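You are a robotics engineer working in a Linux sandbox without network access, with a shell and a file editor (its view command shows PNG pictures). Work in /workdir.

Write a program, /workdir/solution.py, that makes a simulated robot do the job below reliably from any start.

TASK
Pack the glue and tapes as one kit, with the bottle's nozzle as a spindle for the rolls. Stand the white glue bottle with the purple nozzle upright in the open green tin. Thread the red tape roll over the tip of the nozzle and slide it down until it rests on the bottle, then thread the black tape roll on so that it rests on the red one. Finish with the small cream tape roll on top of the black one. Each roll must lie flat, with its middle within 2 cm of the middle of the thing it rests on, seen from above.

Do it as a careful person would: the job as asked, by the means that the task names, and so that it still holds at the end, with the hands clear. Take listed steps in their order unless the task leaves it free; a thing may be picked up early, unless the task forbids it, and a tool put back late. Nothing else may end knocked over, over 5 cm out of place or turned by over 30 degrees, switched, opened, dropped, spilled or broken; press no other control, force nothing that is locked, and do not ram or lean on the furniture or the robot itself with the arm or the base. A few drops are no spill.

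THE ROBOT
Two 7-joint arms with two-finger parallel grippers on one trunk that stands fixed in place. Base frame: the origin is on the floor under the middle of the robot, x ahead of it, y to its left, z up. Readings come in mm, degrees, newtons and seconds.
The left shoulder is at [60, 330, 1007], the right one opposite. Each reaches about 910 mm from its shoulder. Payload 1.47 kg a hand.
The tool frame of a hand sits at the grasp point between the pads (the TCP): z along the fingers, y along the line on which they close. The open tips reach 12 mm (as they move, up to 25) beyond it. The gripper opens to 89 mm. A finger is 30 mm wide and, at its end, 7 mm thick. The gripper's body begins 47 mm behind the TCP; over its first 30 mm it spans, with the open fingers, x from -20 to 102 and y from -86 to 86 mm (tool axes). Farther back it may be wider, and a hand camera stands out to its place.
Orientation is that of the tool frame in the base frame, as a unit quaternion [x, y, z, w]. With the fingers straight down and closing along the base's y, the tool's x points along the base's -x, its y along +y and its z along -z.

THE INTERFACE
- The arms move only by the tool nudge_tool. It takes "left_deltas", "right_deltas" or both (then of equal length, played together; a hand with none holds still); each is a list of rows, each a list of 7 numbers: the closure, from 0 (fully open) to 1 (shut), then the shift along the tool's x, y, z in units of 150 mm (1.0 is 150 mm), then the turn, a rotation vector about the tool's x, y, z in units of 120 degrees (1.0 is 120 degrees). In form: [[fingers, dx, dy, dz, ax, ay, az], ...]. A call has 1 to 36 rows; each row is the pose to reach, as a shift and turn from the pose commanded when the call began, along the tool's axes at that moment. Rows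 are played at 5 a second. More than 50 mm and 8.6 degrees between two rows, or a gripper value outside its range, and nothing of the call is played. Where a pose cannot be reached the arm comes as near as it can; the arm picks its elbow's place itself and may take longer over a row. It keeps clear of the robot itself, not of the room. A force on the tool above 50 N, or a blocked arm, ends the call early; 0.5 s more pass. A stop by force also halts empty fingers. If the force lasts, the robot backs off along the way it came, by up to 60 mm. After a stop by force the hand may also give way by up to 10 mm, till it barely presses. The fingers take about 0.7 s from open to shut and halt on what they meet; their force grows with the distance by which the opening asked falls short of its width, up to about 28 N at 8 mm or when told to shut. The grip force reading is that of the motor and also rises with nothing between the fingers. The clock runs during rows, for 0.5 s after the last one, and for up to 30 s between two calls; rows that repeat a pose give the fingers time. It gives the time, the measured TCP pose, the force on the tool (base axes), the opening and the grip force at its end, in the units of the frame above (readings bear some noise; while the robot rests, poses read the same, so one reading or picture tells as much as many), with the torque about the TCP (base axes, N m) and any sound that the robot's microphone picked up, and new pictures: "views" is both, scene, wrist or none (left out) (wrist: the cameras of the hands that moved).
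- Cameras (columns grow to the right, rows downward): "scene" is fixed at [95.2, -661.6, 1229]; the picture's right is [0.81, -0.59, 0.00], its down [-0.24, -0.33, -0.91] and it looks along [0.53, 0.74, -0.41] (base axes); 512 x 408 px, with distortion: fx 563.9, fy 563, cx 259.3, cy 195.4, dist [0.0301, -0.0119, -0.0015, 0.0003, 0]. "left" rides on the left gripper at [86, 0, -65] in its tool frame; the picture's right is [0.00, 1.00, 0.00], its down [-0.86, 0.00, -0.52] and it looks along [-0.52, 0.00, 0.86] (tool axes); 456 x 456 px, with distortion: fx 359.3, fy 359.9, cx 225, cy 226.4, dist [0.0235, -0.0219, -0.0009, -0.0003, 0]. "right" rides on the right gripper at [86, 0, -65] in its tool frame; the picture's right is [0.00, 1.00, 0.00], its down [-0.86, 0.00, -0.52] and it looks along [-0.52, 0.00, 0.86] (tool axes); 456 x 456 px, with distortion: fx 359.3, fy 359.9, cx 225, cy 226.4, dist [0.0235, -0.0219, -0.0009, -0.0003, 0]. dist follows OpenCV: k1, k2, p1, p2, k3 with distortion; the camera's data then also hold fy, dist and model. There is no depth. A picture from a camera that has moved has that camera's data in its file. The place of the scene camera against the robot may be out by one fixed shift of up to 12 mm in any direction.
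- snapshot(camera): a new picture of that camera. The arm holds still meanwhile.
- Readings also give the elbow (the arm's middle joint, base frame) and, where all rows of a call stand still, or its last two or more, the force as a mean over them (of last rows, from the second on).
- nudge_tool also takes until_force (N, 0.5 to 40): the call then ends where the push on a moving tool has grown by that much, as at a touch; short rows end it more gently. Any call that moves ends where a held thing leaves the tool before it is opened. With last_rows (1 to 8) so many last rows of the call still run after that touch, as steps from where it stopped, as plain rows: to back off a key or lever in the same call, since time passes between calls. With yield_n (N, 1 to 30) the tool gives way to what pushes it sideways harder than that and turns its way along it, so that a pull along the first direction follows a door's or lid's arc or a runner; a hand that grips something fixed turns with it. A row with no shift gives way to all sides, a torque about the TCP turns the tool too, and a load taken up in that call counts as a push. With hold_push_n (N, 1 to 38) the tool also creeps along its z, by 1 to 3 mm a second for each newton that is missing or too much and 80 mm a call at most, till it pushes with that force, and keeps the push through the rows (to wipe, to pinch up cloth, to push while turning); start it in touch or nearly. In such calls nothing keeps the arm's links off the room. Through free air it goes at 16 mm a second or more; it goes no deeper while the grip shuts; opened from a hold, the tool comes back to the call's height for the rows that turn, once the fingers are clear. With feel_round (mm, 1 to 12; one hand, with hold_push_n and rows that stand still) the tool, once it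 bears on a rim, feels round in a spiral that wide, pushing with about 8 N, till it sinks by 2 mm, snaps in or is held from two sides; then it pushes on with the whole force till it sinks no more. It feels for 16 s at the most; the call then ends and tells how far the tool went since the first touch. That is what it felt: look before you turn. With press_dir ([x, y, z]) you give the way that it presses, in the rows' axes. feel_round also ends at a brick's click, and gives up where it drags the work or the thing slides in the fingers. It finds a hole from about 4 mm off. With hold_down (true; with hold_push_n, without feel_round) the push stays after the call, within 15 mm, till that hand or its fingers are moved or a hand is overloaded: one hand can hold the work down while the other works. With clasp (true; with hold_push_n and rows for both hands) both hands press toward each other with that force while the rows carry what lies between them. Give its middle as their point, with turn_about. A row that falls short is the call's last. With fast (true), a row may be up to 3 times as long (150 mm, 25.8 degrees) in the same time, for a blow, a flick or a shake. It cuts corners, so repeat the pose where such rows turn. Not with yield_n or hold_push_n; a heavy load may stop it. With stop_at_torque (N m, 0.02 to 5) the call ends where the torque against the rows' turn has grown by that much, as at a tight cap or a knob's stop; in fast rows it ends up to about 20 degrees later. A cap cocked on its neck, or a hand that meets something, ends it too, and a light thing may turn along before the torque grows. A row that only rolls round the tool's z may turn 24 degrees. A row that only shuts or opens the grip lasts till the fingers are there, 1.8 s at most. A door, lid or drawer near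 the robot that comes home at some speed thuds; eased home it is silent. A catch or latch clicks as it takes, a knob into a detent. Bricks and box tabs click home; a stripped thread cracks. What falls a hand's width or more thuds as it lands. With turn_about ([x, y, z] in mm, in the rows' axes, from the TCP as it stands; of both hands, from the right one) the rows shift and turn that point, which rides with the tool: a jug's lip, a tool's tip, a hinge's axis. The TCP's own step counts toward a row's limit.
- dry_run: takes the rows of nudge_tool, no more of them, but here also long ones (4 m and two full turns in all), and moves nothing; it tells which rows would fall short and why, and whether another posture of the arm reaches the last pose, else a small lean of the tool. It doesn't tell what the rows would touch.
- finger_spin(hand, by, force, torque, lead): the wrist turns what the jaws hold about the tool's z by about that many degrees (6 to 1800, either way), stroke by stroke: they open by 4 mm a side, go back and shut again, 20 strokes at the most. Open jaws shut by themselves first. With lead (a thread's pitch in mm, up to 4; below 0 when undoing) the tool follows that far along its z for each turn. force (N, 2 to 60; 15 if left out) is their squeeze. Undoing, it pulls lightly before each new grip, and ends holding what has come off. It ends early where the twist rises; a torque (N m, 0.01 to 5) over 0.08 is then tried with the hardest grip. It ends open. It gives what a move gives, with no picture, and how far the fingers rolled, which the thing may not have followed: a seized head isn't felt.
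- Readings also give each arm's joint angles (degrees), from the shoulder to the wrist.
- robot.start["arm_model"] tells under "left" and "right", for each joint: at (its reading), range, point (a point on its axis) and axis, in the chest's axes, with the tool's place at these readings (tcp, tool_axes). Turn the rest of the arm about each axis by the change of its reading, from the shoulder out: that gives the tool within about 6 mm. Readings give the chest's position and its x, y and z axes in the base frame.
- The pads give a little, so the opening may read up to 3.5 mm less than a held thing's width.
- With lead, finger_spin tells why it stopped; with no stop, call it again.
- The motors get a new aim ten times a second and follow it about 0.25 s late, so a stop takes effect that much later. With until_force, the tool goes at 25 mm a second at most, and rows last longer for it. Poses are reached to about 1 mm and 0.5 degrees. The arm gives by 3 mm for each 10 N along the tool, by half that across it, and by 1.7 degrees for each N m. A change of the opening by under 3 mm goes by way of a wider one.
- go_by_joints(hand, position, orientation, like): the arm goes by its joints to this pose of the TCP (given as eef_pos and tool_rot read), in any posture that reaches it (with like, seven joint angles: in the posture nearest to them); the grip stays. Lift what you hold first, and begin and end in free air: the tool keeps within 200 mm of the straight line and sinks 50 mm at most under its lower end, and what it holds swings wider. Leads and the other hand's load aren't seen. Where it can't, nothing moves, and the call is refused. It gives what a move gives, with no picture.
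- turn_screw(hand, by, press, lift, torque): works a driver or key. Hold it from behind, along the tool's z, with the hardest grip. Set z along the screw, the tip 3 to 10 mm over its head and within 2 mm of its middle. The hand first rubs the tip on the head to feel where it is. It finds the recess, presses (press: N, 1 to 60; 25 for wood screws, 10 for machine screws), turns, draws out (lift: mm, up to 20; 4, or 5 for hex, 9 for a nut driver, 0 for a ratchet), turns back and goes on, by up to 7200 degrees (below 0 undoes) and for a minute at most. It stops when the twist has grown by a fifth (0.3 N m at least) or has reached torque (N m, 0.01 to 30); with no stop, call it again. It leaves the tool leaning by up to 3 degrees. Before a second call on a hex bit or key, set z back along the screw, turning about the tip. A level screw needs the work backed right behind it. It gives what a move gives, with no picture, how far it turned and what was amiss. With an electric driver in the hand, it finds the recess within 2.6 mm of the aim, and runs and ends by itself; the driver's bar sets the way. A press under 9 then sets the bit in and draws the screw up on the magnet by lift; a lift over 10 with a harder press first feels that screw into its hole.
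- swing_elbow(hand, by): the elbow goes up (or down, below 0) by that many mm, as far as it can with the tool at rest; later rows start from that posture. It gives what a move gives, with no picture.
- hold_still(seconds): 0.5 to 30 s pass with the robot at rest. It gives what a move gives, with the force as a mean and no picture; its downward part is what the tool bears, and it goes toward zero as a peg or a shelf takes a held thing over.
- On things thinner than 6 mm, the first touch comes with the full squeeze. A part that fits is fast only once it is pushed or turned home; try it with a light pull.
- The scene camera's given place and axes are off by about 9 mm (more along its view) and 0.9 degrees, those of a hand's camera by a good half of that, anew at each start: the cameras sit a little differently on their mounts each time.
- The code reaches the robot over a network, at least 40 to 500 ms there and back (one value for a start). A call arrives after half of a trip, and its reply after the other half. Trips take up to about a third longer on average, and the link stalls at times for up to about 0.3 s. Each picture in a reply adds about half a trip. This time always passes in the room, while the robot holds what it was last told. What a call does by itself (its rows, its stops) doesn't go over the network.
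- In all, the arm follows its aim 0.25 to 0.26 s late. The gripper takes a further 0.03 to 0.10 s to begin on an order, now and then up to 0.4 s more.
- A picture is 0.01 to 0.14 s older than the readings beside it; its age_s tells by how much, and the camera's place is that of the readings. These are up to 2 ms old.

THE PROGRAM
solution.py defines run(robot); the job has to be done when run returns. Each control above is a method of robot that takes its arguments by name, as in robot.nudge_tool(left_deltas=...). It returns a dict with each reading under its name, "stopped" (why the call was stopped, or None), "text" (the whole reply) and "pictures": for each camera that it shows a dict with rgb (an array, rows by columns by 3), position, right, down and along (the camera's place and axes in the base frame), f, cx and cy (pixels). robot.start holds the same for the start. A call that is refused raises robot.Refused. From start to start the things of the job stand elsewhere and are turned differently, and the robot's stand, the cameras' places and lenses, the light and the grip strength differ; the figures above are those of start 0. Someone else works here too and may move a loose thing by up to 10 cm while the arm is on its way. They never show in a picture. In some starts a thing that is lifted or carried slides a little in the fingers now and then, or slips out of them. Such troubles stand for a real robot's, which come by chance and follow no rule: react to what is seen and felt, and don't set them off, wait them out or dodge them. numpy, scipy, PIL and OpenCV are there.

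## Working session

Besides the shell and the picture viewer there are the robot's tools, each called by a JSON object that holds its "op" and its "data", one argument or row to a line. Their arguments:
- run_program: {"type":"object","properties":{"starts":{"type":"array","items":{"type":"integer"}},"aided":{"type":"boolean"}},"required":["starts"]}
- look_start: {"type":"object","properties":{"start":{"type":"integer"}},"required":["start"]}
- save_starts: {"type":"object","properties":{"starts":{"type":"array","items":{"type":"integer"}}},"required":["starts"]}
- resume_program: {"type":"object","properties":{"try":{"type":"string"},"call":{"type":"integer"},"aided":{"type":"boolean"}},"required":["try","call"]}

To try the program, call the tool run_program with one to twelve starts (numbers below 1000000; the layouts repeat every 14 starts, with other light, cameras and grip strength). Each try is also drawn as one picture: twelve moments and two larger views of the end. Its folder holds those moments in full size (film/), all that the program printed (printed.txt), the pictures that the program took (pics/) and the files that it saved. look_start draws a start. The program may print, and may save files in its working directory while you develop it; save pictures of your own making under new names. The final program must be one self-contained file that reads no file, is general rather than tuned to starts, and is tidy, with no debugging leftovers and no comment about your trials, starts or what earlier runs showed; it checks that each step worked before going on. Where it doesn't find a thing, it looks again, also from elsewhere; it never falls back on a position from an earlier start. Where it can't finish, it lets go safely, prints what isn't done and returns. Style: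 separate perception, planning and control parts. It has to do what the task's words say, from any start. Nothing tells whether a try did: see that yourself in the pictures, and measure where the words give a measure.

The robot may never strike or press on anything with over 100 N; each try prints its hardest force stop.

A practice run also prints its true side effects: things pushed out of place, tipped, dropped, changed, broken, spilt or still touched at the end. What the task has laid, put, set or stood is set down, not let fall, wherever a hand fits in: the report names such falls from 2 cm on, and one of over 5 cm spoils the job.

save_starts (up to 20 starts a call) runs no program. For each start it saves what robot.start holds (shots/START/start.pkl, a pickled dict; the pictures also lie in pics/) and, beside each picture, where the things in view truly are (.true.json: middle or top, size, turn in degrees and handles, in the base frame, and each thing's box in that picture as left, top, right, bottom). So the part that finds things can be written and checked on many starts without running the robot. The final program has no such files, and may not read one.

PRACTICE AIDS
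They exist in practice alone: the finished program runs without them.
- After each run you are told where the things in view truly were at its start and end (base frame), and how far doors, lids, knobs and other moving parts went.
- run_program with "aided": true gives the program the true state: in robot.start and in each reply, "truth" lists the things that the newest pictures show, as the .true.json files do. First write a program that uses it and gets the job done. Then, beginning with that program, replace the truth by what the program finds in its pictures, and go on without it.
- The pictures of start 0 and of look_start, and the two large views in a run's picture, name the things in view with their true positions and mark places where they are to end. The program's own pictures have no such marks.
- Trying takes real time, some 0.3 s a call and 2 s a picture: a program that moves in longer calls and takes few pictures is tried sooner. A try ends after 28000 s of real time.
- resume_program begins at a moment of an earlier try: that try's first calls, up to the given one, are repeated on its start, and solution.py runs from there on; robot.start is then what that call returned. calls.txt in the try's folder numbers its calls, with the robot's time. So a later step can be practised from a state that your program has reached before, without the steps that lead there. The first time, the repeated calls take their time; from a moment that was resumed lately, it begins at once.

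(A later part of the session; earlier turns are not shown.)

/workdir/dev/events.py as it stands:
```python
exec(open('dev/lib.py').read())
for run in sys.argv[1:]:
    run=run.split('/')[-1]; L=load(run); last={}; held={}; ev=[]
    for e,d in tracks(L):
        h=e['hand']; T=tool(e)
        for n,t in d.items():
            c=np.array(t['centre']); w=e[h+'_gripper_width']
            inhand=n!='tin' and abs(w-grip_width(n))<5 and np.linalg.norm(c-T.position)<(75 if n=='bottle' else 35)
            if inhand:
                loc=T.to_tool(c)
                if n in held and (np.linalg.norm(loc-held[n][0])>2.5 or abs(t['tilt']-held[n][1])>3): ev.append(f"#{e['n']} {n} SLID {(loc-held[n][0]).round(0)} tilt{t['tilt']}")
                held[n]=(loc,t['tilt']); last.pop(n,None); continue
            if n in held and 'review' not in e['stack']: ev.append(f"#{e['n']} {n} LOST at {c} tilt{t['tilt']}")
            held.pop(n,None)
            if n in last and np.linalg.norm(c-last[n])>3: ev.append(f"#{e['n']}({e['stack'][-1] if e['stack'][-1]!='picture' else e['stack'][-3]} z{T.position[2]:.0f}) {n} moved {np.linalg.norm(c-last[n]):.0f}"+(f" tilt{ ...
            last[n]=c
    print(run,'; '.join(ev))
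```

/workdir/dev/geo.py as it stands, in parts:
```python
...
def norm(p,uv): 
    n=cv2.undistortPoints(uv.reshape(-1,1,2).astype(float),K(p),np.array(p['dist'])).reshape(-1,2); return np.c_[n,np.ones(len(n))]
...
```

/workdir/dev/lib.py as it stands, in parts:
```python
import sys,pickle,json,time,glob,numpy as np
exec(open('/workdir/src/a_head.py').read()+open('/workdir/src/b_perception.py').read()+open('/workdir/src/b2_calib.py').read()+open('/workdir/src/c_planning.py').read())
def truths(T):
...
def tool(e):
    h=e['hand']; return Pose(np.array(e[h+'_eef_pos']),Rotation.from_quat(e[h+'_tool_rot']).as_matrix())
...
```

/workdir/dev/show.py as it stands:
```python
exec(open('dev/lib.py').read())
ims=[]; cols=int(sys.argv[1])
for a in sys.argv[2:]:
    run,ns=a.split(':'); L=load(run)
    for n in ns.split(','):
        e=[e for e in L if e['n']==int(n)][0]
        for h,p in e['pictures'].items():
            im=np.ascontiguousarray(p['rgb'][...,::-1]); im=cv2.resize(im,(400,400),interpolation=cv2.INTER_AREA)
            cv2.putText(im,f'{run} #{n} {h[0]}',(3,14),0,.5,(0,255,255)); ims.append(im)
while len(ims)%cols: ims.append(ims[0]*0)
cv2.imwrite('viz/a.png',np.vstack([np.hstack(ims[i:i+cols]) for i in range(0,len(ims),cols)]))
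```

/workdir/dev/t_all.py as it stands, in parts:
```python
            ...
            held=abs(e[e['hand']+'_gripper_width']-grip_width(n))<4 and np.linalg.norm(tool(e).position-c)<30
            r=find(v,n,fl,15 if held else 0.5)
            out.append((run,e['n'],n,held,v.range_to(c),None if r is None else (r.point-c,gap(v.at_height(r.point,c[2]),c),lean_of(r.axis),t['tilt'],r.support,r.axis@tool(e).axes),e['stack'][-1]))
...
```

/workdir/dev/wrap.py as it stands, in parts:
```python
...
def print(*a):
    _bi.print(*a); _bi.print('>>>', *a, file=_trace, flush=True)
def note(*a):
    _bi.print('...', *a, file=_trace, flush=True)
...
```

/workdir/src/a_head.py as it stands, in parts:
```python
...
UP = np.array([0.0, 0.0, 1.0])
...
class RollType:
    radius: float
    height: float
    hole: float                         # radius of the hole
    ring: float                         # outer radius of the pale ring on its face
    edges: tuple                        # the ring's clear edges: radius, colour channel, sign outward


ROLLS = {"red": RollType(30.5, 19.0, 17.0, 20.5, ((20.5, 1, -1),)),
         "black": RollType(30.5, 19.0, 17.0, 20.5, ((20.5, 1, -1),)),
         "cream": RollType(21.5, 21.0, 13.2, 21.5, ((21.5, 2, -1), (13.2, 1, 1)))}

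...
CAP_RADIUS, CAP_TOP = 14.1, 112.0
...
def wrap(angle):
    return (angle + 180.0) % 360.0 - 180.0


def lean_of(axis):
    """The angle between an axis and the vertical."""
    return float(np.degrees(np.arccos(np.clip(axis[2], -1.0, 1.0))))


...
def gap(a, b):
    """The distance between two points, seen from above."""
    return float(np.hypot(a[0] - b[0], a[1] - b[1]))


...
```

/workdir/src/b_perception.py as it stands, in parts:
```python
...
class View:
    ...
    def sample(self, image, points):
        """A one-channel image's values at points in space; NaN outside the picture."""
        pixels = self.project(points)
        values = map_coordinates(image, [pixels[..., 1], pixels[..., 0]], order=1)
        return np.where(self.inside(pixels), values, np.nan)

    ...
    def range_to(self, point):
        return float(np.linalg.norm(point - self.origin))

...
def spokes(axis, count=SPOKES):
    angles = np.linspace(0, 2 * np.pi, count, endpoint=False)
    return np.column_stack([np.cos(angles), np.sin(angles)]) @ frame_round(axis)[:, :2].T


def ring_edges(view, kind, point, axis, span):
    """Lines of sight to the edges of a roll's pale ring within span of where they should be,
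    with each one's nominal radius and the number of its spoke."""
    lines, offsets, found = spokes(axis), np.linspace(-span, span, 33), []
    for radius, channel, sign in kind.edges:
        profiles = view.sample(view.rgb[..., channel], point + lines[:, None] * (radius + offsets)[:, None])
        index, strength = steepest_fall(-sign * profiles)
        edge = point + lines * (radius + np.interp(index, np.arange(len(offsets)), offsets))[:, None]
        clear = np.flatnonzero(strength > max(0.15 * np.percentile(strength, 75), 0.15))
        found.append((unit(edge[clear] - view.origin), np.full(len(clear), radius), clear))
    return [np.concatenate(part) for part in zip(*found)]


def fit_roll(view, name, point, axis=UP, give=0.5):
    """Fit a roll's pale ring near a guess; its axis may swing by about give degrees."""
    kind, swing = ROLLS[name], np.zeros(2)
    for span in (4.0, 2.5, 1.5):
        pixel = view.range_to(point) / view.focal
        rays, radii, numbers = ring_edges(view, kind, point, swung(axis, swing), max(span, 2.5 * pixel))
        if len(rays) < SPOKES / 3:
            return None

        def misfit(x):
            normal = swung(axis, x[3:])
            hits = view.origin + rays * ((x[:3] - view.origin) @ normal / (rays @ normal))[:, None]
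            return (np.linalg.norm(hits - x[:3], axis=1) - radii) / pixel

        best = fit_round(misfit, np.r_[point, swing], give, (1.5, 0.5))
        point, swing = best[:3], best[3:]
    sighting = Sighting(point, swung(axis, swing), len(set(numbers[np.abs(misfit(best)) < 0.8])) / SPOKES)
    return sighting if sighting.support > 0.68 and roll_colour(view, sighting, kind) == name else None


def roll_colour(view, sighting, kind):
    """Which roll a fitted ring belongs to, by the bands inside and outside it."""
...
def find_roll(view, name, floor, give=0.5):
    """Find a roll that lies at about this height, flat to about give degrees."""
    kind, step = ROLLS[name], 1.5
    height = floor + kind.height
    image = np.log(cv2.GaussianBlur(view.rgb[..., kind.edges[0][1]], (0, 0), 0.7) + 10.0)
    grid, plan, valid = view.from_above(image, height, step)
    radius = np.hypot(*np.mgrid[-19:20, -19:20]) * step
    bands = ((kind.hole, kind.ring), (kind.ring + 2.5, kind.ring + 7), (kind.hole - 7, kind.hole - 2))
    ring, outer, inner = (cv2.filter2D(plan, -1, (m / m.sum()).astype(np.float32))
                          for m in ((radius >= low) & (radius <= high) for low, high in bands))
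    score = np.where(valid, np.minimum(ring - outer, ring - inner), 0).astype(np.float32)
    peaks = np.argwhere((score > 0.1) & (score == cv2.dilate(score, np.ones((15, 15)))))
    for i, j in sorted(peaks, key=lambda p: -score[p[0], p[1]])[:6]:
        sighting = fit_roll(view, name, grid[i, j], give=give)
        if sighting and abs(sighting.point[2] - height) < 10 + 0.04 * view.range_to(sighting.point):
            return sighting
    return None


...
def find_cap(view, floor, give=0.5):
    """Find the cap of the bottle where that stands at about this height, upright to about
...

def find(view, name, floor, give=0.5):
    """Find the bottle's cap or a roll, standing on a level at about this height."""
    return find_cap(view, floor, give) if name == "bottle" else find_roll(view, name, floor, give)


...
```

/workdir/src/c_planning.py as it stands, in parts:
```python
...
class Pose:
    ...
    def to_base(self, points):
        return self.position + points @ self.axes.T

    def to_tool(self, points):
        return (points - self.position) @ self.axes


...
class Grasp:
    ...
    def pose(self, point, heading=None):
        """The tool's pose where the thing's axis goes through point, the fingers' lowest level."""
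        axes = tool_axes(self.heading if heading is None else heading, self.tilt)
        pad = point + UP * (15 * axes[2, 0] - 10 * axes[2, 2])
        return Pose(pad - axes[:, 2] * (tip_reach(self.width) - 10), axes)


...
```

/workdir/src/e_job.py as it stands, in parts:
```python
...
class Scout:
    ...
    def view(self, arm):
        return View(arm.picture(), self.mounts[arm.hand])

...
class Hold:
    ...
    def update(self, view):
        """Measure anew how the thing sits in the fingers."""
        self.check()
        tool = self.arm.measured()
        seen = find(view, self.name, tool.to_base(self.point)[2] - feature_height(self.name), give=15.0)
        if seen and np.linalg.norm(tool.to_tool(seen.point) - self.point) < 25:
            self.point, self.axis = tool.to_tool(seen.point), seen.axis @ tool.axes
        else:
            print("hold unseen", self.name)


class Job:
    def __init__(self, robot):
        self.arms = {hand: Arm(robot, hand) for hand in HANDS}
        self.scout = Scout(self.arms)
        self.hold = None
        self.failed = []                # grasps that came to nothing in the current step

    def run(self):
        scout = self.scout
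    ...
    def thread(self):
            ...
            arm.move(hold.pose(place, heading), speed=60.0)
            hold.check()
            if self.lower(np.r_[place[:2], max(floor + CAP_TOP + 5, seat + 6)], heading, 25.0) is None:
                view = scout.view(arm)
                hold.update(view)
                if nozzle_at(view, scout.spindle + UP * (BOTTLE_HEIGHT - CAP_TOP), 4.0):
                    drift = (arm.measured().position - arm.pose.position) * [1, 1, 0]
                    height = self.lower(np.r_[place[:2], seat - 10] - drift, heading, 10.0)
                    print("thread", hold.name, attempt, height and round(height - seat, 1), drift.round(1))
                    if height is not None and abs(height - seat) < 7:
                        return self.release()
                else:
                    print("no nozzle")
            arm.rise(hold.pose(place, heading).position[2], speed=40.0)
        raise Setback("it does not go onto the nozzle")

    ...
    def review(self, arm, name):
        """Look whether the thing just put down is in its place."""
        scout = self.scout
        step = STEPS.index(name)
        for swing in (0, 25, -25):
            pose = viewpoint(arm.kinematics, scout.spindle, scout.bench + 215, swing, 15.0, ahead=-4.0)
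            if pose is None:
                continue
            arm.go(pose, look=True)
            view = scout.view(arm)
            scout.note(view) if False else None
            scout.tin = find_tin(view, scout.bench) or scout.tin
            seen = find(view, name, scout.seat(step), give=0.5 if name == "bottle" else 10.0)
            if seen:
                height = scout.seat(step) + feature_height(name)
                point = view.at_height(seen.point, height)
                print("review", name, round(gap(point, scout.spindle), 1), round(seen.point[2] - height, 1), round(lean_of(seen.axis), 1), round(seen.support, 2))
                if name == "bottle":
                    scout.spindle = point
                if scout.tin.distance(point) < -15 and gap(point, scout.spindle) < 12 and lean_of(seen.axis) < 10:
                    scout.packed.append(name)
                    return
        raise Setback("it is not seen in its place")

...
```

View /workdir/viz/a.png

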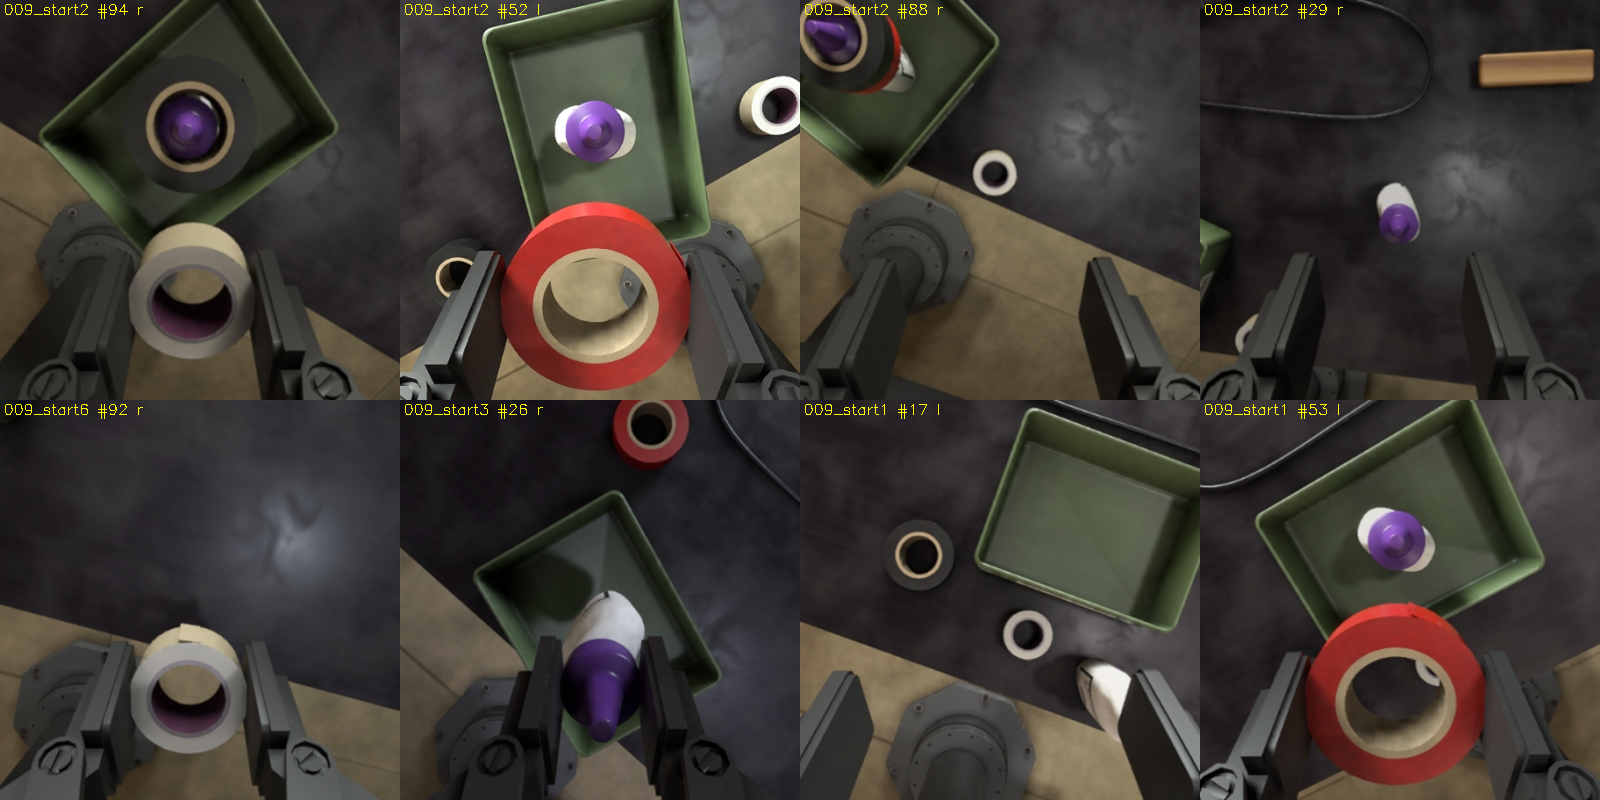

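```bash
cd /workdir; python - <<'EOF'
s=open('src/a_head.py').read()
s=s.replace("# the ring's clear edges: radius, colour channel, sign outward","# the ring's clear edges: radius, sign of the step outward")
s=s.replace("((20.5, 1, -1),)","((20.5, -1),)").replace("((21.5, 2, -1), (13.2, 1, 1))","((21.5, -1), (13.2, 1))")
open('src/a_head.py','w').write(s)
s=open('src/b_perception.py').read()
s=s.replace('''def ring_edges(view, kind, point, axis, span):''','''def paleness(view, name):
    """The image in which a roll's pale ring stands out most."""
    return view.rgb.min(axis=-1) if name == "cream" else view.rgb[..., 1]


def ring_edges(view, name, point, axis, span):''')
s=s.replace('''    for radius, channel, sign in kind.edges:
        profiles = view.sample(view.rgb[..., channel], point''','''    for radius, sign in ROLLS[name].edges:
        profiles = view.sample(paleness(view, name), point''')
s=s.replace("    kind, swing = ROLLS[name], np.zeros(2)\n","    swing = np.zeros(2)\n").replace("ring_edges(view, kind, point,","ring_edges(view, name, point,")
s=s.replace("    return sighting if sighting.support > 0.68 and roll_colour(view, sighting, kind) == name else None","    return sighting if sighting.support > 0.68 else None")
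s=s.replace("cv2.GaussianBlur(view.rgb[..., kind.edges[0][1]], (0, 0), 0.7)","cv2.GaussianBlur(paleness(view, name), (0, 0), 0.7)")
s=s.replace('''        if sighting and abs(sighting.point[2] - height) < 10 + 0.04 * view.range_to(sighting.point):
''','''        if (sighting and abs(sighting.point[2] - height) < 10 + 0.04 * view.range_to(sighting.point)
                and roll_colour(view, sighting, kind) == name):
''')
s=s.replace('''def find(view, name, floor, give=0.5):''','''def refind_roll(view, name, point, axis):
    """Fit the ring of a roll that may have shifted or tipped a little from this pose."""
    best = None
    for shift in np.vstack([np.zeros(3), 5 * spokes(axis, 6), 10 * spokes(axis, 10)]):
        sighting = fit_roll(view, name, point + shift, axis, give=15.0)
        if sighting and sighting.support > 0.9:
            return sighting
        if sighting and sighting.support > (best.support if best else 0.78):
            best = sighting
    return best


def find(view, name, floor, give=0.5):''')
open('src/b_perception.py','w').write(s)

s=open('src/e_job.py').read()
i=s.index('        seen = find(view, self.name, tool.to_base'); j=s.index('class Job')
s=s[:i]+'''        point, axis = tool.to_base(self.point), tool.axes @ self.axis
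        if self.name == "bottle":       # its cap tells its pose only roughly
            seen = find_cap(view, point[2] - CAP_TOP, give=15.0)
            if not seen or seen.support < 0.6 or (lean_between(seen.axis, axis) < 5 and np.linalg.norm(seen.point - point) < 7):
                note("hold kept", seen and (seen.support, lean_between(seen.axis, axis), seen.point - point))  # DEV
                return
        else:
            seen = refind_roll(view, self.name, point, axis)
        if seen and np.linalg.norm(seen.point - point) < 25:
            if lean_between(seen.axis, axis) > 3 or np.linalg.norm(seen.point - point) > 3: print("hold changed", self.name, (seen.point - point).round(1), round(lean_between(seen.axis, axis), 1), round(seen.support, 2))  # DEV
            self.point, self.axis = tool.to_tool(seen.point), seen.axis @ tool.axes
        else: print("hold unseen", self.name)  # DEV


'''+s[j:]
s=s.replace('''                    print("thread", hold.name, attempt, height and round(height - seat, 1), drift.round(1))''','''                    (note if attempt == 0 else print)("thread", hold.name, attempt, height and round(height - seat, 1), drift.round(1))  # DEV''')
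s=s.replace('''                else:
                    print("no nozzle")''','''                else: print("no nozzle")  # DEV''')
s=s.replace('''                print("review", name, round(gap(point, scout.spindle), 1), round(seen.point[2] - height, 1), round(lean_of(seen.axis), 1), round(seen.support, 2))''','''                note("review", name, round(gap(point, scout.spindle), 1), round(seen.point[2] - height, 1), round(lean_of(seen.axis), 1), round(seen.support, 2))  # DEV''')
s=s.replace("            scout.note(view) if False else None\n","")
open('src/e_job.py','w').write(s)
s=open('src/a_head.py').read()
s=s.replace('''def lean_of(axis):
    """The angle between an axis and the vertical."""
    return float(np.degrees(np.arccos(np.clip(axis[2], -1.0, 1.0))))''','''def lean_between(axis, other):
    return float(np.degrees(np.arccos(np.clip(axis @ other, -1.0, 1.0))))


def lean_of(axis):
    return lean_between(axis, UP)''')
open('src/a_head.py','w').write(s)
EOF
sed -i 's/r=find(v,n,fl,15 if held else 0.5)/r=refind_roll(v,n,c,UP) if held and n!="bottle" else find(v,n,fl,15 if held else 0.5)/' dev/t_all.py
cat > build.sh <<'EOF'
#!/bin/bash
cd /workdir
cat src/a_head.py src/b_perception.py src/b2_calib.py src/c_planning.py src/d_control.py src/e_job.py > solution.py
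if [ "$1" = dev ]; then cat dev/wrap.py >> solution.py; else sed -i '/# DEV$/d' solution.py; fi
python -c "import ast;ast.parse(open('solution.py').read())" && wc -l solution.py
EOF
python dev/t_all.py cream runs/008* runs/009* > viz/s1.txt & python dev/t_all.py red runs/008* runs/009* > viz/s2.txt; wait; cat viz/s1.txt viz/s2.txt | grep -v miss; ./build.sh dev
```

```text
cream held 22/23 dz [-1.2  0.8  2.6] xy [1.2 2.  2.4] tilterr [0.4 0.7 0.8] sup [ 93.1  97.4 100. ]
cream near 9/9 dz [-1.2  0.4  2.4] xy [1.7 2.  2. ] tilterr [0.4 0.6 0.6] sup [100. 100. 100.]
cream mid 29/33 dz [-1.2 -0.1  2.9] xy [1.1 1.8 2.4] tilterr [0.3 0.6 0.7] sup [ 94.4 100.  100. ]
cream far 85/94 dz [-0.9  2.   6.4] xy [1.2 1.8 3.9] tilterr [0.1 0.3 0.4] sup [100. 100. 100.]
red held 21/21 dz [-2.2 -0.5  0.3] xy [0.9 1.4 1.7] tilterr [0.2 0.3 0.4] sup [100. 100. 100.]
red near 7/7 dz [-2.  -0.5  0.9] xy [1.  1.5 1.5] tilterr [0.1 0.2 0.2] sup [100. 100. 100.]
red mid 24/24 dz [-4.  -0.7  0.2] xy [0.9 1.6 1.7] tilterr [0.3 2.1 2.9] sup [ 87.5  92.9 100. ]
red far 57/57 dz [-3.8 -0.7  5. ] xy [0.8 1.6 3.4] tilterr [0.1 0.2 0.4] sup [ 69.4 100.  100. ]
1258 solution.py
```

{"op": "run_program", "data": {
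  "starts": [7,8,9,10,11,12,13,14,15,16,17,18],
  "aided": true
}}

```text
start 7: the program ran to its end; ended at 241 s after 94 calls; force stops 0; side effects: none; picture: runs/010_start7/film.png
truly, at the start (base frame, mm): glue bottle middle [706.0, -168.0, 820.0], turned 56.0 degrees; battery tin top [685.0, 24.0, 754.0], turned 130.0 degrees; insulating tape middle [605.0, 352.0, 759.0], turned -69.0 degrees; insulating tape middle [719.0, 455.0, 759.0], turned 11.0 degrees; paper tape roll middle [673.0, -317.0, 760.0], turned 163.0 degrees; battery tin middle [685.0, 24.0, 775.0], turned 130.0 degrees
truly, at the end (base frame, mm): glue bottle middle [686.0, 24.0, 824.0], turned 72.0 degrees; battery tin top [685.0, 24.0, 754.0], turned 130.0 degrees; insulating tape middle [686.0, 24.0, 845.0], turned -99.0 degrees; insulating tape middle [686.0, 24.0, 864.0], turned -26.0 degrees; paper tape roll middle [686.0, 25.0, 884.0], turned -168.0 degrees
truly, parts that move: transmitter power switch slides from 0 (shut) to 8 (open) mm: 0 at the start, 0 to 0 on the way, 0 at the end

start 8: the program ran to its end; ended at 279 s after 105 calls; force stops 0; side effects: none; picture: runs/010_start8/film.png
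truly, at the start (base frame, mm): glue bottle middle [608.0, -388.0, 820.0], turned 176.0 degrees; battery tin top [532.0, -96.0, 754.0], turned -178.0 degrees; insulating tape middle [495.0, 66.0, 759.0], turned 18.0 degrees; insulating tape middle [642.0, 119.0, 759.0], turned -129.0 degrees; paper tape roll middle [582.0, -308.0, 760.0], turned -130.0 degrees; battery tin middle [532.0, -96.0, 775.0], turned -178.0 degrees
truly, at the end (base frame, mm): glue bottle middle [533.0, -96.0, 824.0], turned -152.0 degrees; battery tin top [532.0, -96.0, 754.0], turned -178.0 degrees; insulating tape middle [533.0, -96.0, 845.0], turned 4.0 degrees; insulating tape middle [535.0, -96.0, 863.0], turned -151.0 degrees; paper tape roll middle [535.0, -96.0, 883.0], turned -107.0 degrees; battery tin middle [532.0, -96.0, 775.0], turned -178.0 degrees
truly, parts that move: transmitter power switch slides from 0 (shut) to 8 (open) mm: 0 at the start, 0 to 0 on the way, 0 at the end; roll trim slider slides from -8 (shut) to 8 (open) mm: -0 at the start, -0 to -0 on the way, -0 at the end; yaw trim slider slides from -8 (shut) to 8 (open) mm: -0 at the start, -0 to -0 on the way, -0 at the end; pitch stick turns from 0 (shut) to 24 (open) degrees: 0 at the start, 0 to 0 on the way, 0 at the end; pitch trim slider slides from -8 (shut) to 8 (open) mm: -0 at the start, -0 to -0 on the way, -0 at the end; throttle stick turns from -24 (shut) to 24 (open) degrees: -24 at the start, -24 to -24 on the way, -24 at the end; throttle trim slider slides from -8 (shut) to 8 (open) mm: -0 at the start, -0 to -0 on the way, -0 at the end; roll gimbal turns from 0 (shut) to 24 (open) degrees: -0 at the start, -0 to -0 on the way, -0 at the end
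While threading the red roll onto the bottle: it is no longer where it was.

start 9: the program ran to its end; ended at 252 s after 95 calls; force stops 0; side effects: none; picture: runs/010_start9/film.png
truly, at the start (base frame, mm): glue bottle middle [626.0, -53.0, 820.0], turned 173.0 degrees; battery tin top [713.0, 91.0, 754.0], turned 90.0 degrees; insulating tape middle [648.0, 357.0, 759.0], turned 65.0 degrees; insulating tape middle [615.0, 246.0, 759.0], turned -137.0 degrees; paper tape roll middle [653.0, -151.0, 760.0], turned -136.0 degrees; battery tin middle [713.0, 91.0, 775.0], turned 90.0 degrees
truly, at the end (base frame, mm): glue bottle middle [713.0, 90.0, 824.0], turned -180.0 degrees; battery tin top [713.0, 91.0, 754.0], turned 90.0 degrees; insulating tape middle [713.0, 90.0, 845.0], turned 42.0 degrees; insulating tape middle [715.0, 90.0, 864.0], turned -149.0 degrees; paper tape roll middle [715.0, 90.0, 884.0], turned -120.0 degrees

start 10: the program ran to its end; ended at 259 s after 103 calls; force stops 0; side effects: none; picture: runs/010_start10/film.png
truly, at the start (base frame, mm): glue bottle middle [827.0, -253.0, 820.0], turned -6.0 degrees; battery tin top [674.0, 28.0, 754.0], turned 117.0 degrees; insulating tape middle [720.0, 222.0, 759.0], turned 12.0 degrees; insulating tape middle [723.0, 428.0, 759.0], turned -92.0 degrees; paper tape roll middle [759.0, -270.0, 760.0], turned -166.0 degrees
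truly, at the end (base frame, mm): glue bottle middle [674.0, 29.0, 824.0], turned 19.0 degrees; insulating tape middle [674.0, 29.0, 844.0], turned -3.0 degrees; insulating tape middle [675.0, 29.0, 863.0], turned -127.0 degrees; paper tape roll middle [676.0, 29.0, 883.0], turned -141.0 degrees
truly, parts that move: transmitter power switch slides from 0 (shut) to 8 (open) mm: 0 at the start, 0 to 0 on the way, 0 at the end; roll trim slider slides from -8 (shut) to 8 (open) mm: -0 at the start, -0 to -0 on the way, -0 at the end; bind button slides from 0 (shut) to 2 (open) mm: -0 at the start, -0 to -0 on the way, -0 at the end; pitch stick turns from 0 (shut) to 24 (open) degrees: 0 at the start, 0 to 0 on the way, 0 at the end; yaw trim slider slides from -8 (shut) to 8 (open) mm: -0 at the start, -0 to -0 on the way, -0 at the end; pitch trim slider slides from -8 (shut) to 8 (open) mm: -0 at the start, -0 to -0 on the way, -0 at the end; roll gimbal turns from 0 (shut) to 24 (open) degrees: -0 at the start, -0 to -0 on the way, -0 at the end; throttle trim slider slides from -8 (shut) to 8 (open) mm: -0 at the start, -0 to -0 on the way, -0 at the end
While threading the red roll onto the bottle: it is no longer where it was.

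start 11: the program ran to its end; ended at 252 s after 94 calls; force stops 0; side effects: none; picture: runs/010_start11/film.png
truly, at the start (base frame, mm): glue bottle middle [668.0, -79.0, 820.0], turned -65.0 degrees; battery tin top [525.0, 64.0, 754.0], turned 20.0 degrees; insulating tape middle [580.0, 314.0, 759.0], turned 139.0 degrees; insulating tape middle [640.0, 454.0, 759.0], turned -107.0 degrees; paper tape roll middle [594.0, -70.0, 760.0], turned 28.0 degrees; battery tin middle [525.0, 64.0, 775.0], turned 20.0 degrees
truly, at the end (base frame, mm): glue bottle middle [525.0, 63.0, 824.0], turned -48.0 degrees; battery tin top [525.0, 64.0, 754.0], turned 20.0 degrees; insulating tape middle [525.0, 64.0, 845.0], turned 111.0 degrees; insulating tape middle [526.0, 64.0, 864.0], turned -148.0 degrees; paper tape roll middle [525.0, 64.0, 884.0], turned 41.0 degrees
truly, parts that move: transmitter power switch slides from 0 (shut) to 8 (open) mm: 0 at the start, 0 to 0 on the way, 0 at the end; roll trim slider slides from -8 (shut) to 8 (open) mm: -0 at the start, -0 to -0 on the way, -0 at the end; roll gimbal turns from 0 (shut) to 24 (open) degrees: -0 at the start, -0 to -0 on the way, -0 at the end; yaw trim slider slides from -8 (shut) to 8 (open) mm: -0 at the start, -0 to -0 on the way, -0 at the end; bind button slides from 0 (shut) to 2 (open) mm: -0 at the start, -0 to -0 on the way, -0 at the end; sprung minus contact slides from 0 (shut) to 5 (open) mm: -0 at the start, -0 to -0 on the way, -0 at the end

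start 12: the program ran to its end; ended at 211 s after 82 calls; force stops 0; side effects: none; picture: runs/010_start12/film.png
truly, at the start (base frame, mm): glue bottle middle [819.0, -393.0, 820.0], turned -106.0 degrees; battery tin top [625.0, 189.0, 754.0], turned 113.0 degrees; insulating tape middle [838.0, 255.0, 759.0], turned 101.0 degrees; insulating tape middle [632.0, 410.0, 759.0], turned 15.0 degrees; paper tape roll middle [599.0, -56.0, 760.0], turned -124.0 degrees; battery tin middle [625.0, 189.0, 775.0], turned 113.0 degrees
truly, at the end (base frame, mm): glue bottle middle [626.0, 190.0, 824.0], turned -59.0 degrees; battery tin top [625.0, 189.0, 754.0], turned 113.0 degrees; insulating tape middle [851.0, 315.0, 759.0], turned 101.0 degrees; insulating tape middle [632.0, 410.0, 759.0], turned 15.0 degrees; paper tape roll middle [599.0, -56.0, 760.0], turned -124.0 degrees; battery tin middle [625.0, 189.0, 775.0], turned 113.0 degrees
truly, parts that move: transmitter power switch slides from 0 (shut) to 8 (open) mm: 0 at the start, 0 to 0 on the way, 0 at the end; bind button slides from 0 (shut) to 2 (open) mm: -0 at the start, -0 to -0 on the way, -0 at the end; front right motor turns from 0 (shut) to 360 (open) degrees: -0 at the start, -0 to -0 on the way, -0 at the end; yaw trim slider slides from -8 (shut) to 8 (open) mm: -0 at the start, -0 to -0 on the way, -0 at the end; roll trim slider slides from -8 (shut) to 8 (open) mm: -0 at the start, -0 to -0 on the way, -0 at the end; pitch stick turns from 0 (shut) to 24 (open) degrees: 0 at the start, 0 to 0 on the way, 0 at the end; sprung minus contact slides from 0 (shut) to 5 (open) mm: -0 at the start, -0 to -0 on the way, -0 at the end; kitchen scale tare button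 slides from 0 (shut) to 2 (open) mm: -0 at the start, -0 to -0 on the way, -0 at the end
While threading the red roll onto the bottle: the fingers met something on the way down.
While threading the red roll onto the bottle: the left hand did not arrive (out of reach).
While threading the red roll onto the bottle: the left hand did not arrive (out of reach).
While threading the red roll onto the bottle: the left hand did not arrive (out of reach).
While threading the red roll onto the bottle: the left hand did not arrive (out of reach).
While threading the red roll onto the bottle: the left hand did not arrive (out of reach).
While threading the red roll onto the bottle: the left hand did not arrive (out of reach).
While threading the red roll onto the bottle: the left hand did not arrive (out of reach).
While threading the red roll onto the bottle: the left hand did not arrive (out of reach).
While threading the red roll onto the bottle: the left hand did not arrive (out of reach).
While threading the red roll onto the bottle: the left hand did not arrive (out of reach).
While threading the red roll onto the bottle: the left hand did not arrive (out of reach).
Not done: threading the red roll onto the bottle.
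Not done: threading the black roll onto the red one.
Not done: laying the cream roll on the black one.

start 13: the program ran to its end; ended at 313 s after 109 calls; force stops 0; side effects: none; picture: runs/010_start13/film.png
truly, at the start (base frame, mm): glue bottle middle [723.0, -466.0, 820.0], turned 110.0 degrees; battery tin top [682.0, -139.0, 754.0], turned -122.0 degrees; insulating tape middle [869.0, 171.0, 759.0], turned -8.0 degrees; insulating tape middle [662.0, 149.0, 759.0], turned 118.0 degrees; paper tape roll middle [730.0, -353.0, 760.0], turned 41.0 degrees
truly, at the end (base frame, mm): glue bottle middle [681.0, -139.0, 824.0], turned 139.0 degrees; battery tin top [682.0, -139.0, 754.0], turned -122.0 degrees; insulating tape middle [682.0, -139.0, 845.0], turned -33.0 degrees; insulating tape middle [682.0, -139.0, 864.0], turned 98.0 degrees; paper tape roll middle [682.0, -139.0, 884.0], turned 59.0 degrees
truly, parts that move: transmitter power switch slides from 0 (shut) to 8 (open) mm: 0 at the start, 0 to 0 on the way, 0 at the end; roll trim slider slides from -8 (shut) to 8 (open) mm: -0 at the start, -0 to -0 on the way, -0 at the end; pitch stick turns from 0 (shut) to 24 (open) degrees: 0 at the start, 0 to 0 on the way, 0 at the end; bind button slides from 0 (shut) to 2 (open) mm: -0 at the start, -0 to -0 on the way, -0 at the end; yaw trim slider slides from -8 (shut) to 8 (open) mm: -0 at the start, -0 to -0 on the way, -0 at the end; sprung minus contact slides from 0 (shut) to 5 (open) mm: -0 at the start, -0 to -0 on the way, -0 at the end; pitch trim slider slides from -8 (shut) to 8 (open) mm: -0 at the start, -0 to -0 on the way, -0 at the end; roll gimbal turns from 0 (shut) to 24 (open) degrees: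 -0 at the start, -0 to -0 on the way, -0 at the end

start 14: the program ran to its end; ended at 273 s after 96 calls; force stops 0; side effects: none; picture: runs/010_start14/film.png
truly, at the start (base frame, mm): glue bottle middle [535.0, -128.0, 820.0], turned -100.0 degrees; battery tin top [597.0, 68.0, 754.0], turned 46.0 degrees; insulating tape middle [617.0, 265.0, 759.0], turned 96.0 degrees; insulating tape middle [733.0, 253.0, 759.0], turned 41.0 degrees; paper tape roll middle [610.0, -310.0, 760.0], turned 150.0 degrees; battery tin middle [597.0, 68.0, 775.0], turned 46.0 degrees
truly, at the end (base frame, mm): glue bottle middle [596.0, 69.0, 824.0], turned -85.0 degrees; battery tin top [597.0, 68.0, 754.0], turned 46.0 degrees; insulating tape middle [597.0, 69.0, 845.0], turned 77.0 degrees; insulating tape middle [597.0, 68.0, 864.0], turned 19.0 degrees; paper tape roll middle [596.0, 69.0, 884.0], turned -176.0 degrees
truly, parts that move: transmitter power switch slides from 0 (shut) to 8 (open) mm: 0 at the start, 0 to 0 on the way, 0 at the end; roll trim slider slides from -8 (shut) to 8 (open) mm: -0 at the start, -0 to -0 on the way, -0 at the end; front right motor turns from 0 (shut) to 360 (open) degrees: -0 at the start, -0 to -0 on the way, -0 at the end; pitch stick turns from 0 (shut) to 24 (open) degrees: 0 at the start, 0 to 0 on the way, 0 at the end; yaw trim slider slides from -8 (shut) to 8 (open) mm: -0 at the start, -0 to -0 on the way, -0 at the end; pitch trim slider slides from -8 (shut) to 8 (open) mm: -0 at the start, -0 to -0 on the way, -0 at the end; roll gimbal turns from 0 (shut) to 24 (open) degrees: -0 at the start, -0 to -0 on the way, -0 at the end; bind button slides from 0 (shut) to 2 (open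) mm: -0 at the start, -0 to -0 on the way, -0 at the end

start 15: the program ran to its end; ended at 236 s after 95 calls; force stops 0; side effects: none; picture: runs/010_start15/film.png
truly, at the start (base frame, mm): glue bottle middle [490.0, -40.0, 820.0], turned 35.0 degrees; battery tin top [620.0, 20.0, 754.0], turned -90.0 degrees; insulating tape middle [711.0, 336.0, 759.0], turned 84.0 degrees; insulating tape middle [547.0, 154.0, 759.0], turned 94.0 degrees; paper tape roll middle [514.0, 39.0, 760.0], turned -171.0 degrees; battery tin middle [620.0, 20.0, 775.0], turned -90.0 degrees; data cable middle [776.0, -62.0, 753.0]
truly, at the end (base frame, mm): glue bottle middle [620.0, 19.0, 824.0], turned 33.0 degrees; insulating tape middle [620.0, 19.0, 845.0], turned 55.0 degrees; insulating tape middle [621.0, 19.0, 864.0], turned 95.0 degrees; paper tape roll middle [620.0, 19.0, 884.0], turned 173.0 degrees
truly, parts that move: transmitter power switch slides from 0 (shut) to 8 (open) mm: 0 at the start, 0 to 0 on the way, 0 at the end; roll trim slider slides from -8 (shut) to 8 (open) mm: -0 at the start, -0 to -0 on the way, -0 at the end; pitch stick turns from 0 (shut) to 24 (open) degrees: 0 at the start, 0 to 0 on the way, 0 at the end; yaw trim slider slides from -8 (shut) to 8 (open) mm: -0 at the start, -0 to -0 on the way, -0 at the end; pitch trim slider slides from -8 (shut) to 8 (open) mm: -0 at the start, -0 to -0 on the way, -0 at the end; roll gimbal turns from 0 (shut) to 24 (open) degrees: -0 at the start, -0 to -0 on the way, -0 at the end; bind button slides from 0 (shut) to 2 (open) mm: -0 at the start, -0 to -0 on the way, -0 at the end; sprung minus contact slides from 0 (shut) to 5 (open) mm: -0 at the start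, -0 to -0 on the way, -0 at the end
hold changed cream [ 1.4 -0.5  3. ] 0.1 1.0

start 16: the program ran to its end; ended at 282 s after 109 calls; force stops 0; side effects: none; picture: runs/010_start16/film.png
truly, at the start (base frame, mm): glue bottle middle [695.0, -245.0, 820.0], turned -152.0 degrees; battery tin top [582.0, 17.0, 754.0], turned -19.0 degrees; insulating tape middle [649.0, 161.0, 759.0], turned 13.0 degrees; insulating tape middle [542.0, 185.0, 759.0], turned 24.0 degrees; paper tape roll middle [534.0, -112.0, 760.0], turned -95.0 degrees; battery tin middle [582.0, 17.0, 775.0], turned -19.0 degrees
truly, at the end (base frame, mm): glue bottle middle [583.0, 17.0, 824.0], turned -126.0 degrees; battery tin top [582.0, 17.0, 754.0], turned -19.0 degrees; insulating tape middle [583.0, 17.0, 845.0], turned -12.0 degrees; insulating tape middle [584.0, 17.0, 864.0], turned 11.0 degrees; paper tape roll middle [584.0, 17.0, 884.0], turned -86.0 degrees
truly, parts that move: transmitter power switch slides from 0 (shut) to 8 (open) mm: 0 at the start, 0 to 0 on the way, 0 at the end; roll trim slider slides from -8 (shut) to 8 (open) mm: -0 at the start, -0 to -0 on the way, -0 at the end; pitch stick turns from 0 (shut) to 24 (open) degrees: 0 at the start, 0 to 0 on the way, 0 at the end; yaw trim slider slides from -8 (shut) to 8 (open) mm: -0 at the start, -0 to -0 on the way, -0 at the end; pitch trim slider slides from -8 (shut) to 8 (open) mm: -0 at the start, -0 to -0 on the way, -0 at the end
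While laying the cream roll on the black one: it is no longer where it was.

start 17: the program ran to its end; ended at 268 s after 101 calls; force stops 0; side effects: none; picture: runs/010_start17/film.png
truly, at the start (base frame, mm): glue bottle middle [688.0, -200.0, 820.0], turned -25.0 degrees; battery tin top [574.0, 137.0, 754.0], turned 73.0 degrees; insulating tape middle [725.0, 217.0, 759.0], turned -143.0 degrees; insulating tape middle [615.0, 481.0, 759.0], turned 59.0 degrees; paper tape roll middle [553.0, -222.0, 760.0], turned -76.0 degrees; battery tin middle [574.0, 137.0, 775.0], turned 73.0 degrees
truly, at the end (base frame, mm): glue bottle middle [574.0, 137.0, 824.0], turned 6.0 degrees; battery tin top [574.0, 137.0, 754.0], turned 73.0 degrees; insulating tape middle [574.0, 136.0, 845.0], turned -155.0 degrees; insulating tape middle [575.0, 137.0, 864.0], turned 30.0 degrees; paper tape roll middle [575.0, 136.0, 884.0], turned -46.0 degrees; battery tin middle [574.0, 137.0, 775.0], turned 73.0 degrees
truly, parts that move: transmitter power switch slides from 0 (shut) to 8 (open) mm: 0 at the start, 0 to 0 on the way, 0 at the end; pitch stick turns from 0 (shut) to 24 (open) degrees: 0 at the start, 0 to 0 on the way, 0 at the end; roll gimbal turns from 0 (shut) to 24 (open) degrees: -0 at the start, -0 to -0 on the way, -0 at the end; roll trim slider slides from -8 (shut) to 8 (open) mm: -0 at the start, -0 to -0 on the way, -0 at the end; bind button slides from 0 (shut) to 2 (open) mm: -0 at the start, -0 to -0 on the way, -0 at the end; yaw trim slider slides from -8 (shut) to 8 (open) mm: -0 at the start, -0 to -0 on the way, -0 at the end; yaw gimbal turns from 0 (shut) to 24 (open) degrees: -0 at the start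, -0 to -0 on the way, -0 at the end
hold changed red [-2.1  1.  -3.7] 1.5 1.0
While threading the black roll onto the red one: it is no longer where it was.
no nozzle
thread cream 1 0.1 [0.2 1.2 0. ]

start 18: the program ran to its end; ended at 285 s after 106 calls; force stops 0; side effects: none; picture: runs/010_start18/film.png
truly, at the start (base frame, mm): glue bottle middle [715.0, -363.0, 820.0], turned -178.0 degrees; battery tin top [666.0, 21.0, 754.0], turned -125.0 degrees; insulating tape middle [671.0, 258.0, 759.0], turned 140.0 degrees; insulating tape middle [862.0, 298.0, 759.0], turned -89.0 degrees; paper tape roll middle [698.0, -278.0, 760.0], turned 83.0 degrees; battery tin middle [666.0, 21.0, 775.0], turned -125.0 degrees
truly, at the end (base frame, mm): glue bottle middle [667.0, 20.0, 824.0], turned -144.0 degrees; insulating tape middle [667.0, 20.0, 844.0], turned 119.0 degrees; insulating tape middle [669.0, 19.0, 863.0], turned -114.0 degrees; paper tape roll middle [668.0, 19.0, 883.0], turned 108.0 degrees
truly, parts that move: transmitter power switch slides from 0 (shut) to 8 (open) mm: 0 at the start, 0 to 0 on the way, 0 at the end; front right motor turns from 0 (shut) to 360 (open) degrees: -0 at the start, -0 to -0 on the way, -0 at the end; pitch stick turns from 0 (shut) to 24 (open) degrees: 0 at the start, 0 to 0 on the way, 0 at the end; throttle trim slider slides from -8 (shut) to 8 (open) mm: -0 at the start, -0 to -0 on the way, -0 at the end; front left motor turns from 0 (shut) to 360 (open) degrees: 0 at the start, 0 to 0 on the way, 0 at the end; right channel knob turns from 0 (shut) to 270 (open) degrees: 0 at the start, 0 to 0 on the way, 0 at the end; left channel knob turns from 0 (shut) to 270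 (open) degrees: 0 at the start, 0 to 0 on the way, 0 at the end; antenna turns from 0 (shut) to 90 (open) degrees: 0 at the start, 0 to 0 on the way, 0 at the end
While threading the red roll onto the bottle: it is no longer where it was.
While threading the black roll onto the red one: the left hand did not arrive (out of reach).
```

```bash
cd /workdir; python dev/events.py runs/010_*; grep -n -m1 -B8 -A12 'fingers met' runs/010_start12/trace.txt | cut -c1-230; grep -B4 -A3 'not arrive' runs/010_start18/trace.txt | cut -c1-230; python dev/show.py 4 010_start12:43,44,45,46 2>&1 | tail -1
```

```text
010_start10 #46(approach z837) red moved 57; #47(watch z837) red moved 14
010_start11 
010_start12 #40(approach z788) red moved 61
010_start13 
010_start14 
010_start15 
010_start16 #47(approach z838) red moved 78
010_start17 #43 red SLID [-2. -1.  3.] tilt1; #57(approach z777) black moved 95
010_start18 #46(approach z778) red moved 88
010_start7 
010_start8 #47(approach z776) red moved 100
010_start9 
45-#35 pick/approach/set_opening l t140.7 [430, 400, 1070] w83.0 Fz0.3
46-#36 pick/approach/travel l t144.2 [835, 260, 1000] w83.0 Fz-1.0
47-      T glu [626, 190, 824] t0 | ins [838, 255, 759] t0 | ins [632, 410, 759] t0 | pap [599, -56, 760] t0
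48-#37 watch/view/picture l t144.2 [835, 260, 1000] w83.0 Fz-1.0 pic
49-#38 watch/view/picture l t144.2 [835, 260, 1000] w83.0 Fz-1.0 pic
50-#39 pick/approach l t152.2 [833, 255, 838] w83.0 Fz-0.3 pic
51-#40 pick/approach l t157.8 [835, 256, 788] w83.0 Fz0.6 STOP stopped in row 12 (left hand): the force on the tool changed by as muc pic
52-      T glu [626, 190, 824] t0 | ins [851, 315, 759] t0 | ins [632, 410, 759] t0 | pap [599, -56, 760] t0 | bat [625, 189, 775] t0
53:>>> While threading the red roll onto the bottle: the fingers met something on the way down.
54-#41 pick/take_turn/rise l t160.8 [833, 257, 999] w83.0 Fz-0.2
55-      T glu [626, 190, 824] t0 | ins [851, 315, 759] t0 | ins [632, 410, 759] t0 | pap [599, -56, 760] t0
56-#42 pick/approach/set_opening l t162.6 [833, 257, 1000] w83.0 Fz0.3
57-#43 pick/approach/travel l t164.2 [835, 254, 1000] w83.0 Fz-1.3
58-#44 watch/view/picture l t164.2 [835, 254, 1000] w83.0 Fz-1.3 pic
59-#45 watch/view/picture l t164.2 [835, 254, 1000] w83.0 Fz-1.3 pic
60-#46 pick/approach/set_opening l t172.0 [835, 253, 1000] w83.0 Fz-0.9
61-... #47 go_by_joints REFUSED it found no way there; nothing moved
62-#48 approach/travel l t173.5 [840, 288, 1000] w83.0 Fz0.4 left hand out of rea:row 2 (row 2: the arm is stretched; short by 10.0 mm and 1.0 degrees)
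63->>> While threading the red roll onto the bottle: the left hand did not arrive (out of reach).
64-#49 pick/approach/set_opening l t175.4 [840, 288, 999] w83.0 Fz-0.2
65-... #50 go_by_joints REFUSED it found no way there; nothing moved
#66 pick/take_turn/rise l t206.8 [668, 19, 1002] w83.3 Fz-0.2
#67 pick/approach/set_opening l t207.7 [668, 19, 1002] w83.3 Fz-0.1
... #68 go_by_joints REFUSED it found no way there; nothing moved
#69 approach/travel l t211.1 [852, 292, 1000] w83.3 Fz-0.3 left hand out of rea:row 12 (row 12: the arm is stretched; short by 8.0 mm and 1.0 degrees)
>>> While threading the black roll onto the red one: the left hand did not arrive (out of reach).
#70 pick/approach/set_opening l t212.4 [852, 292, 1001] w83.3 Fz0.0
... #71 go_by_joints REFUSED it found no way there; nothing moved
#72 approach/travel l t213.8 [856, 297, 1001] w83.3 Fz-0.2
```

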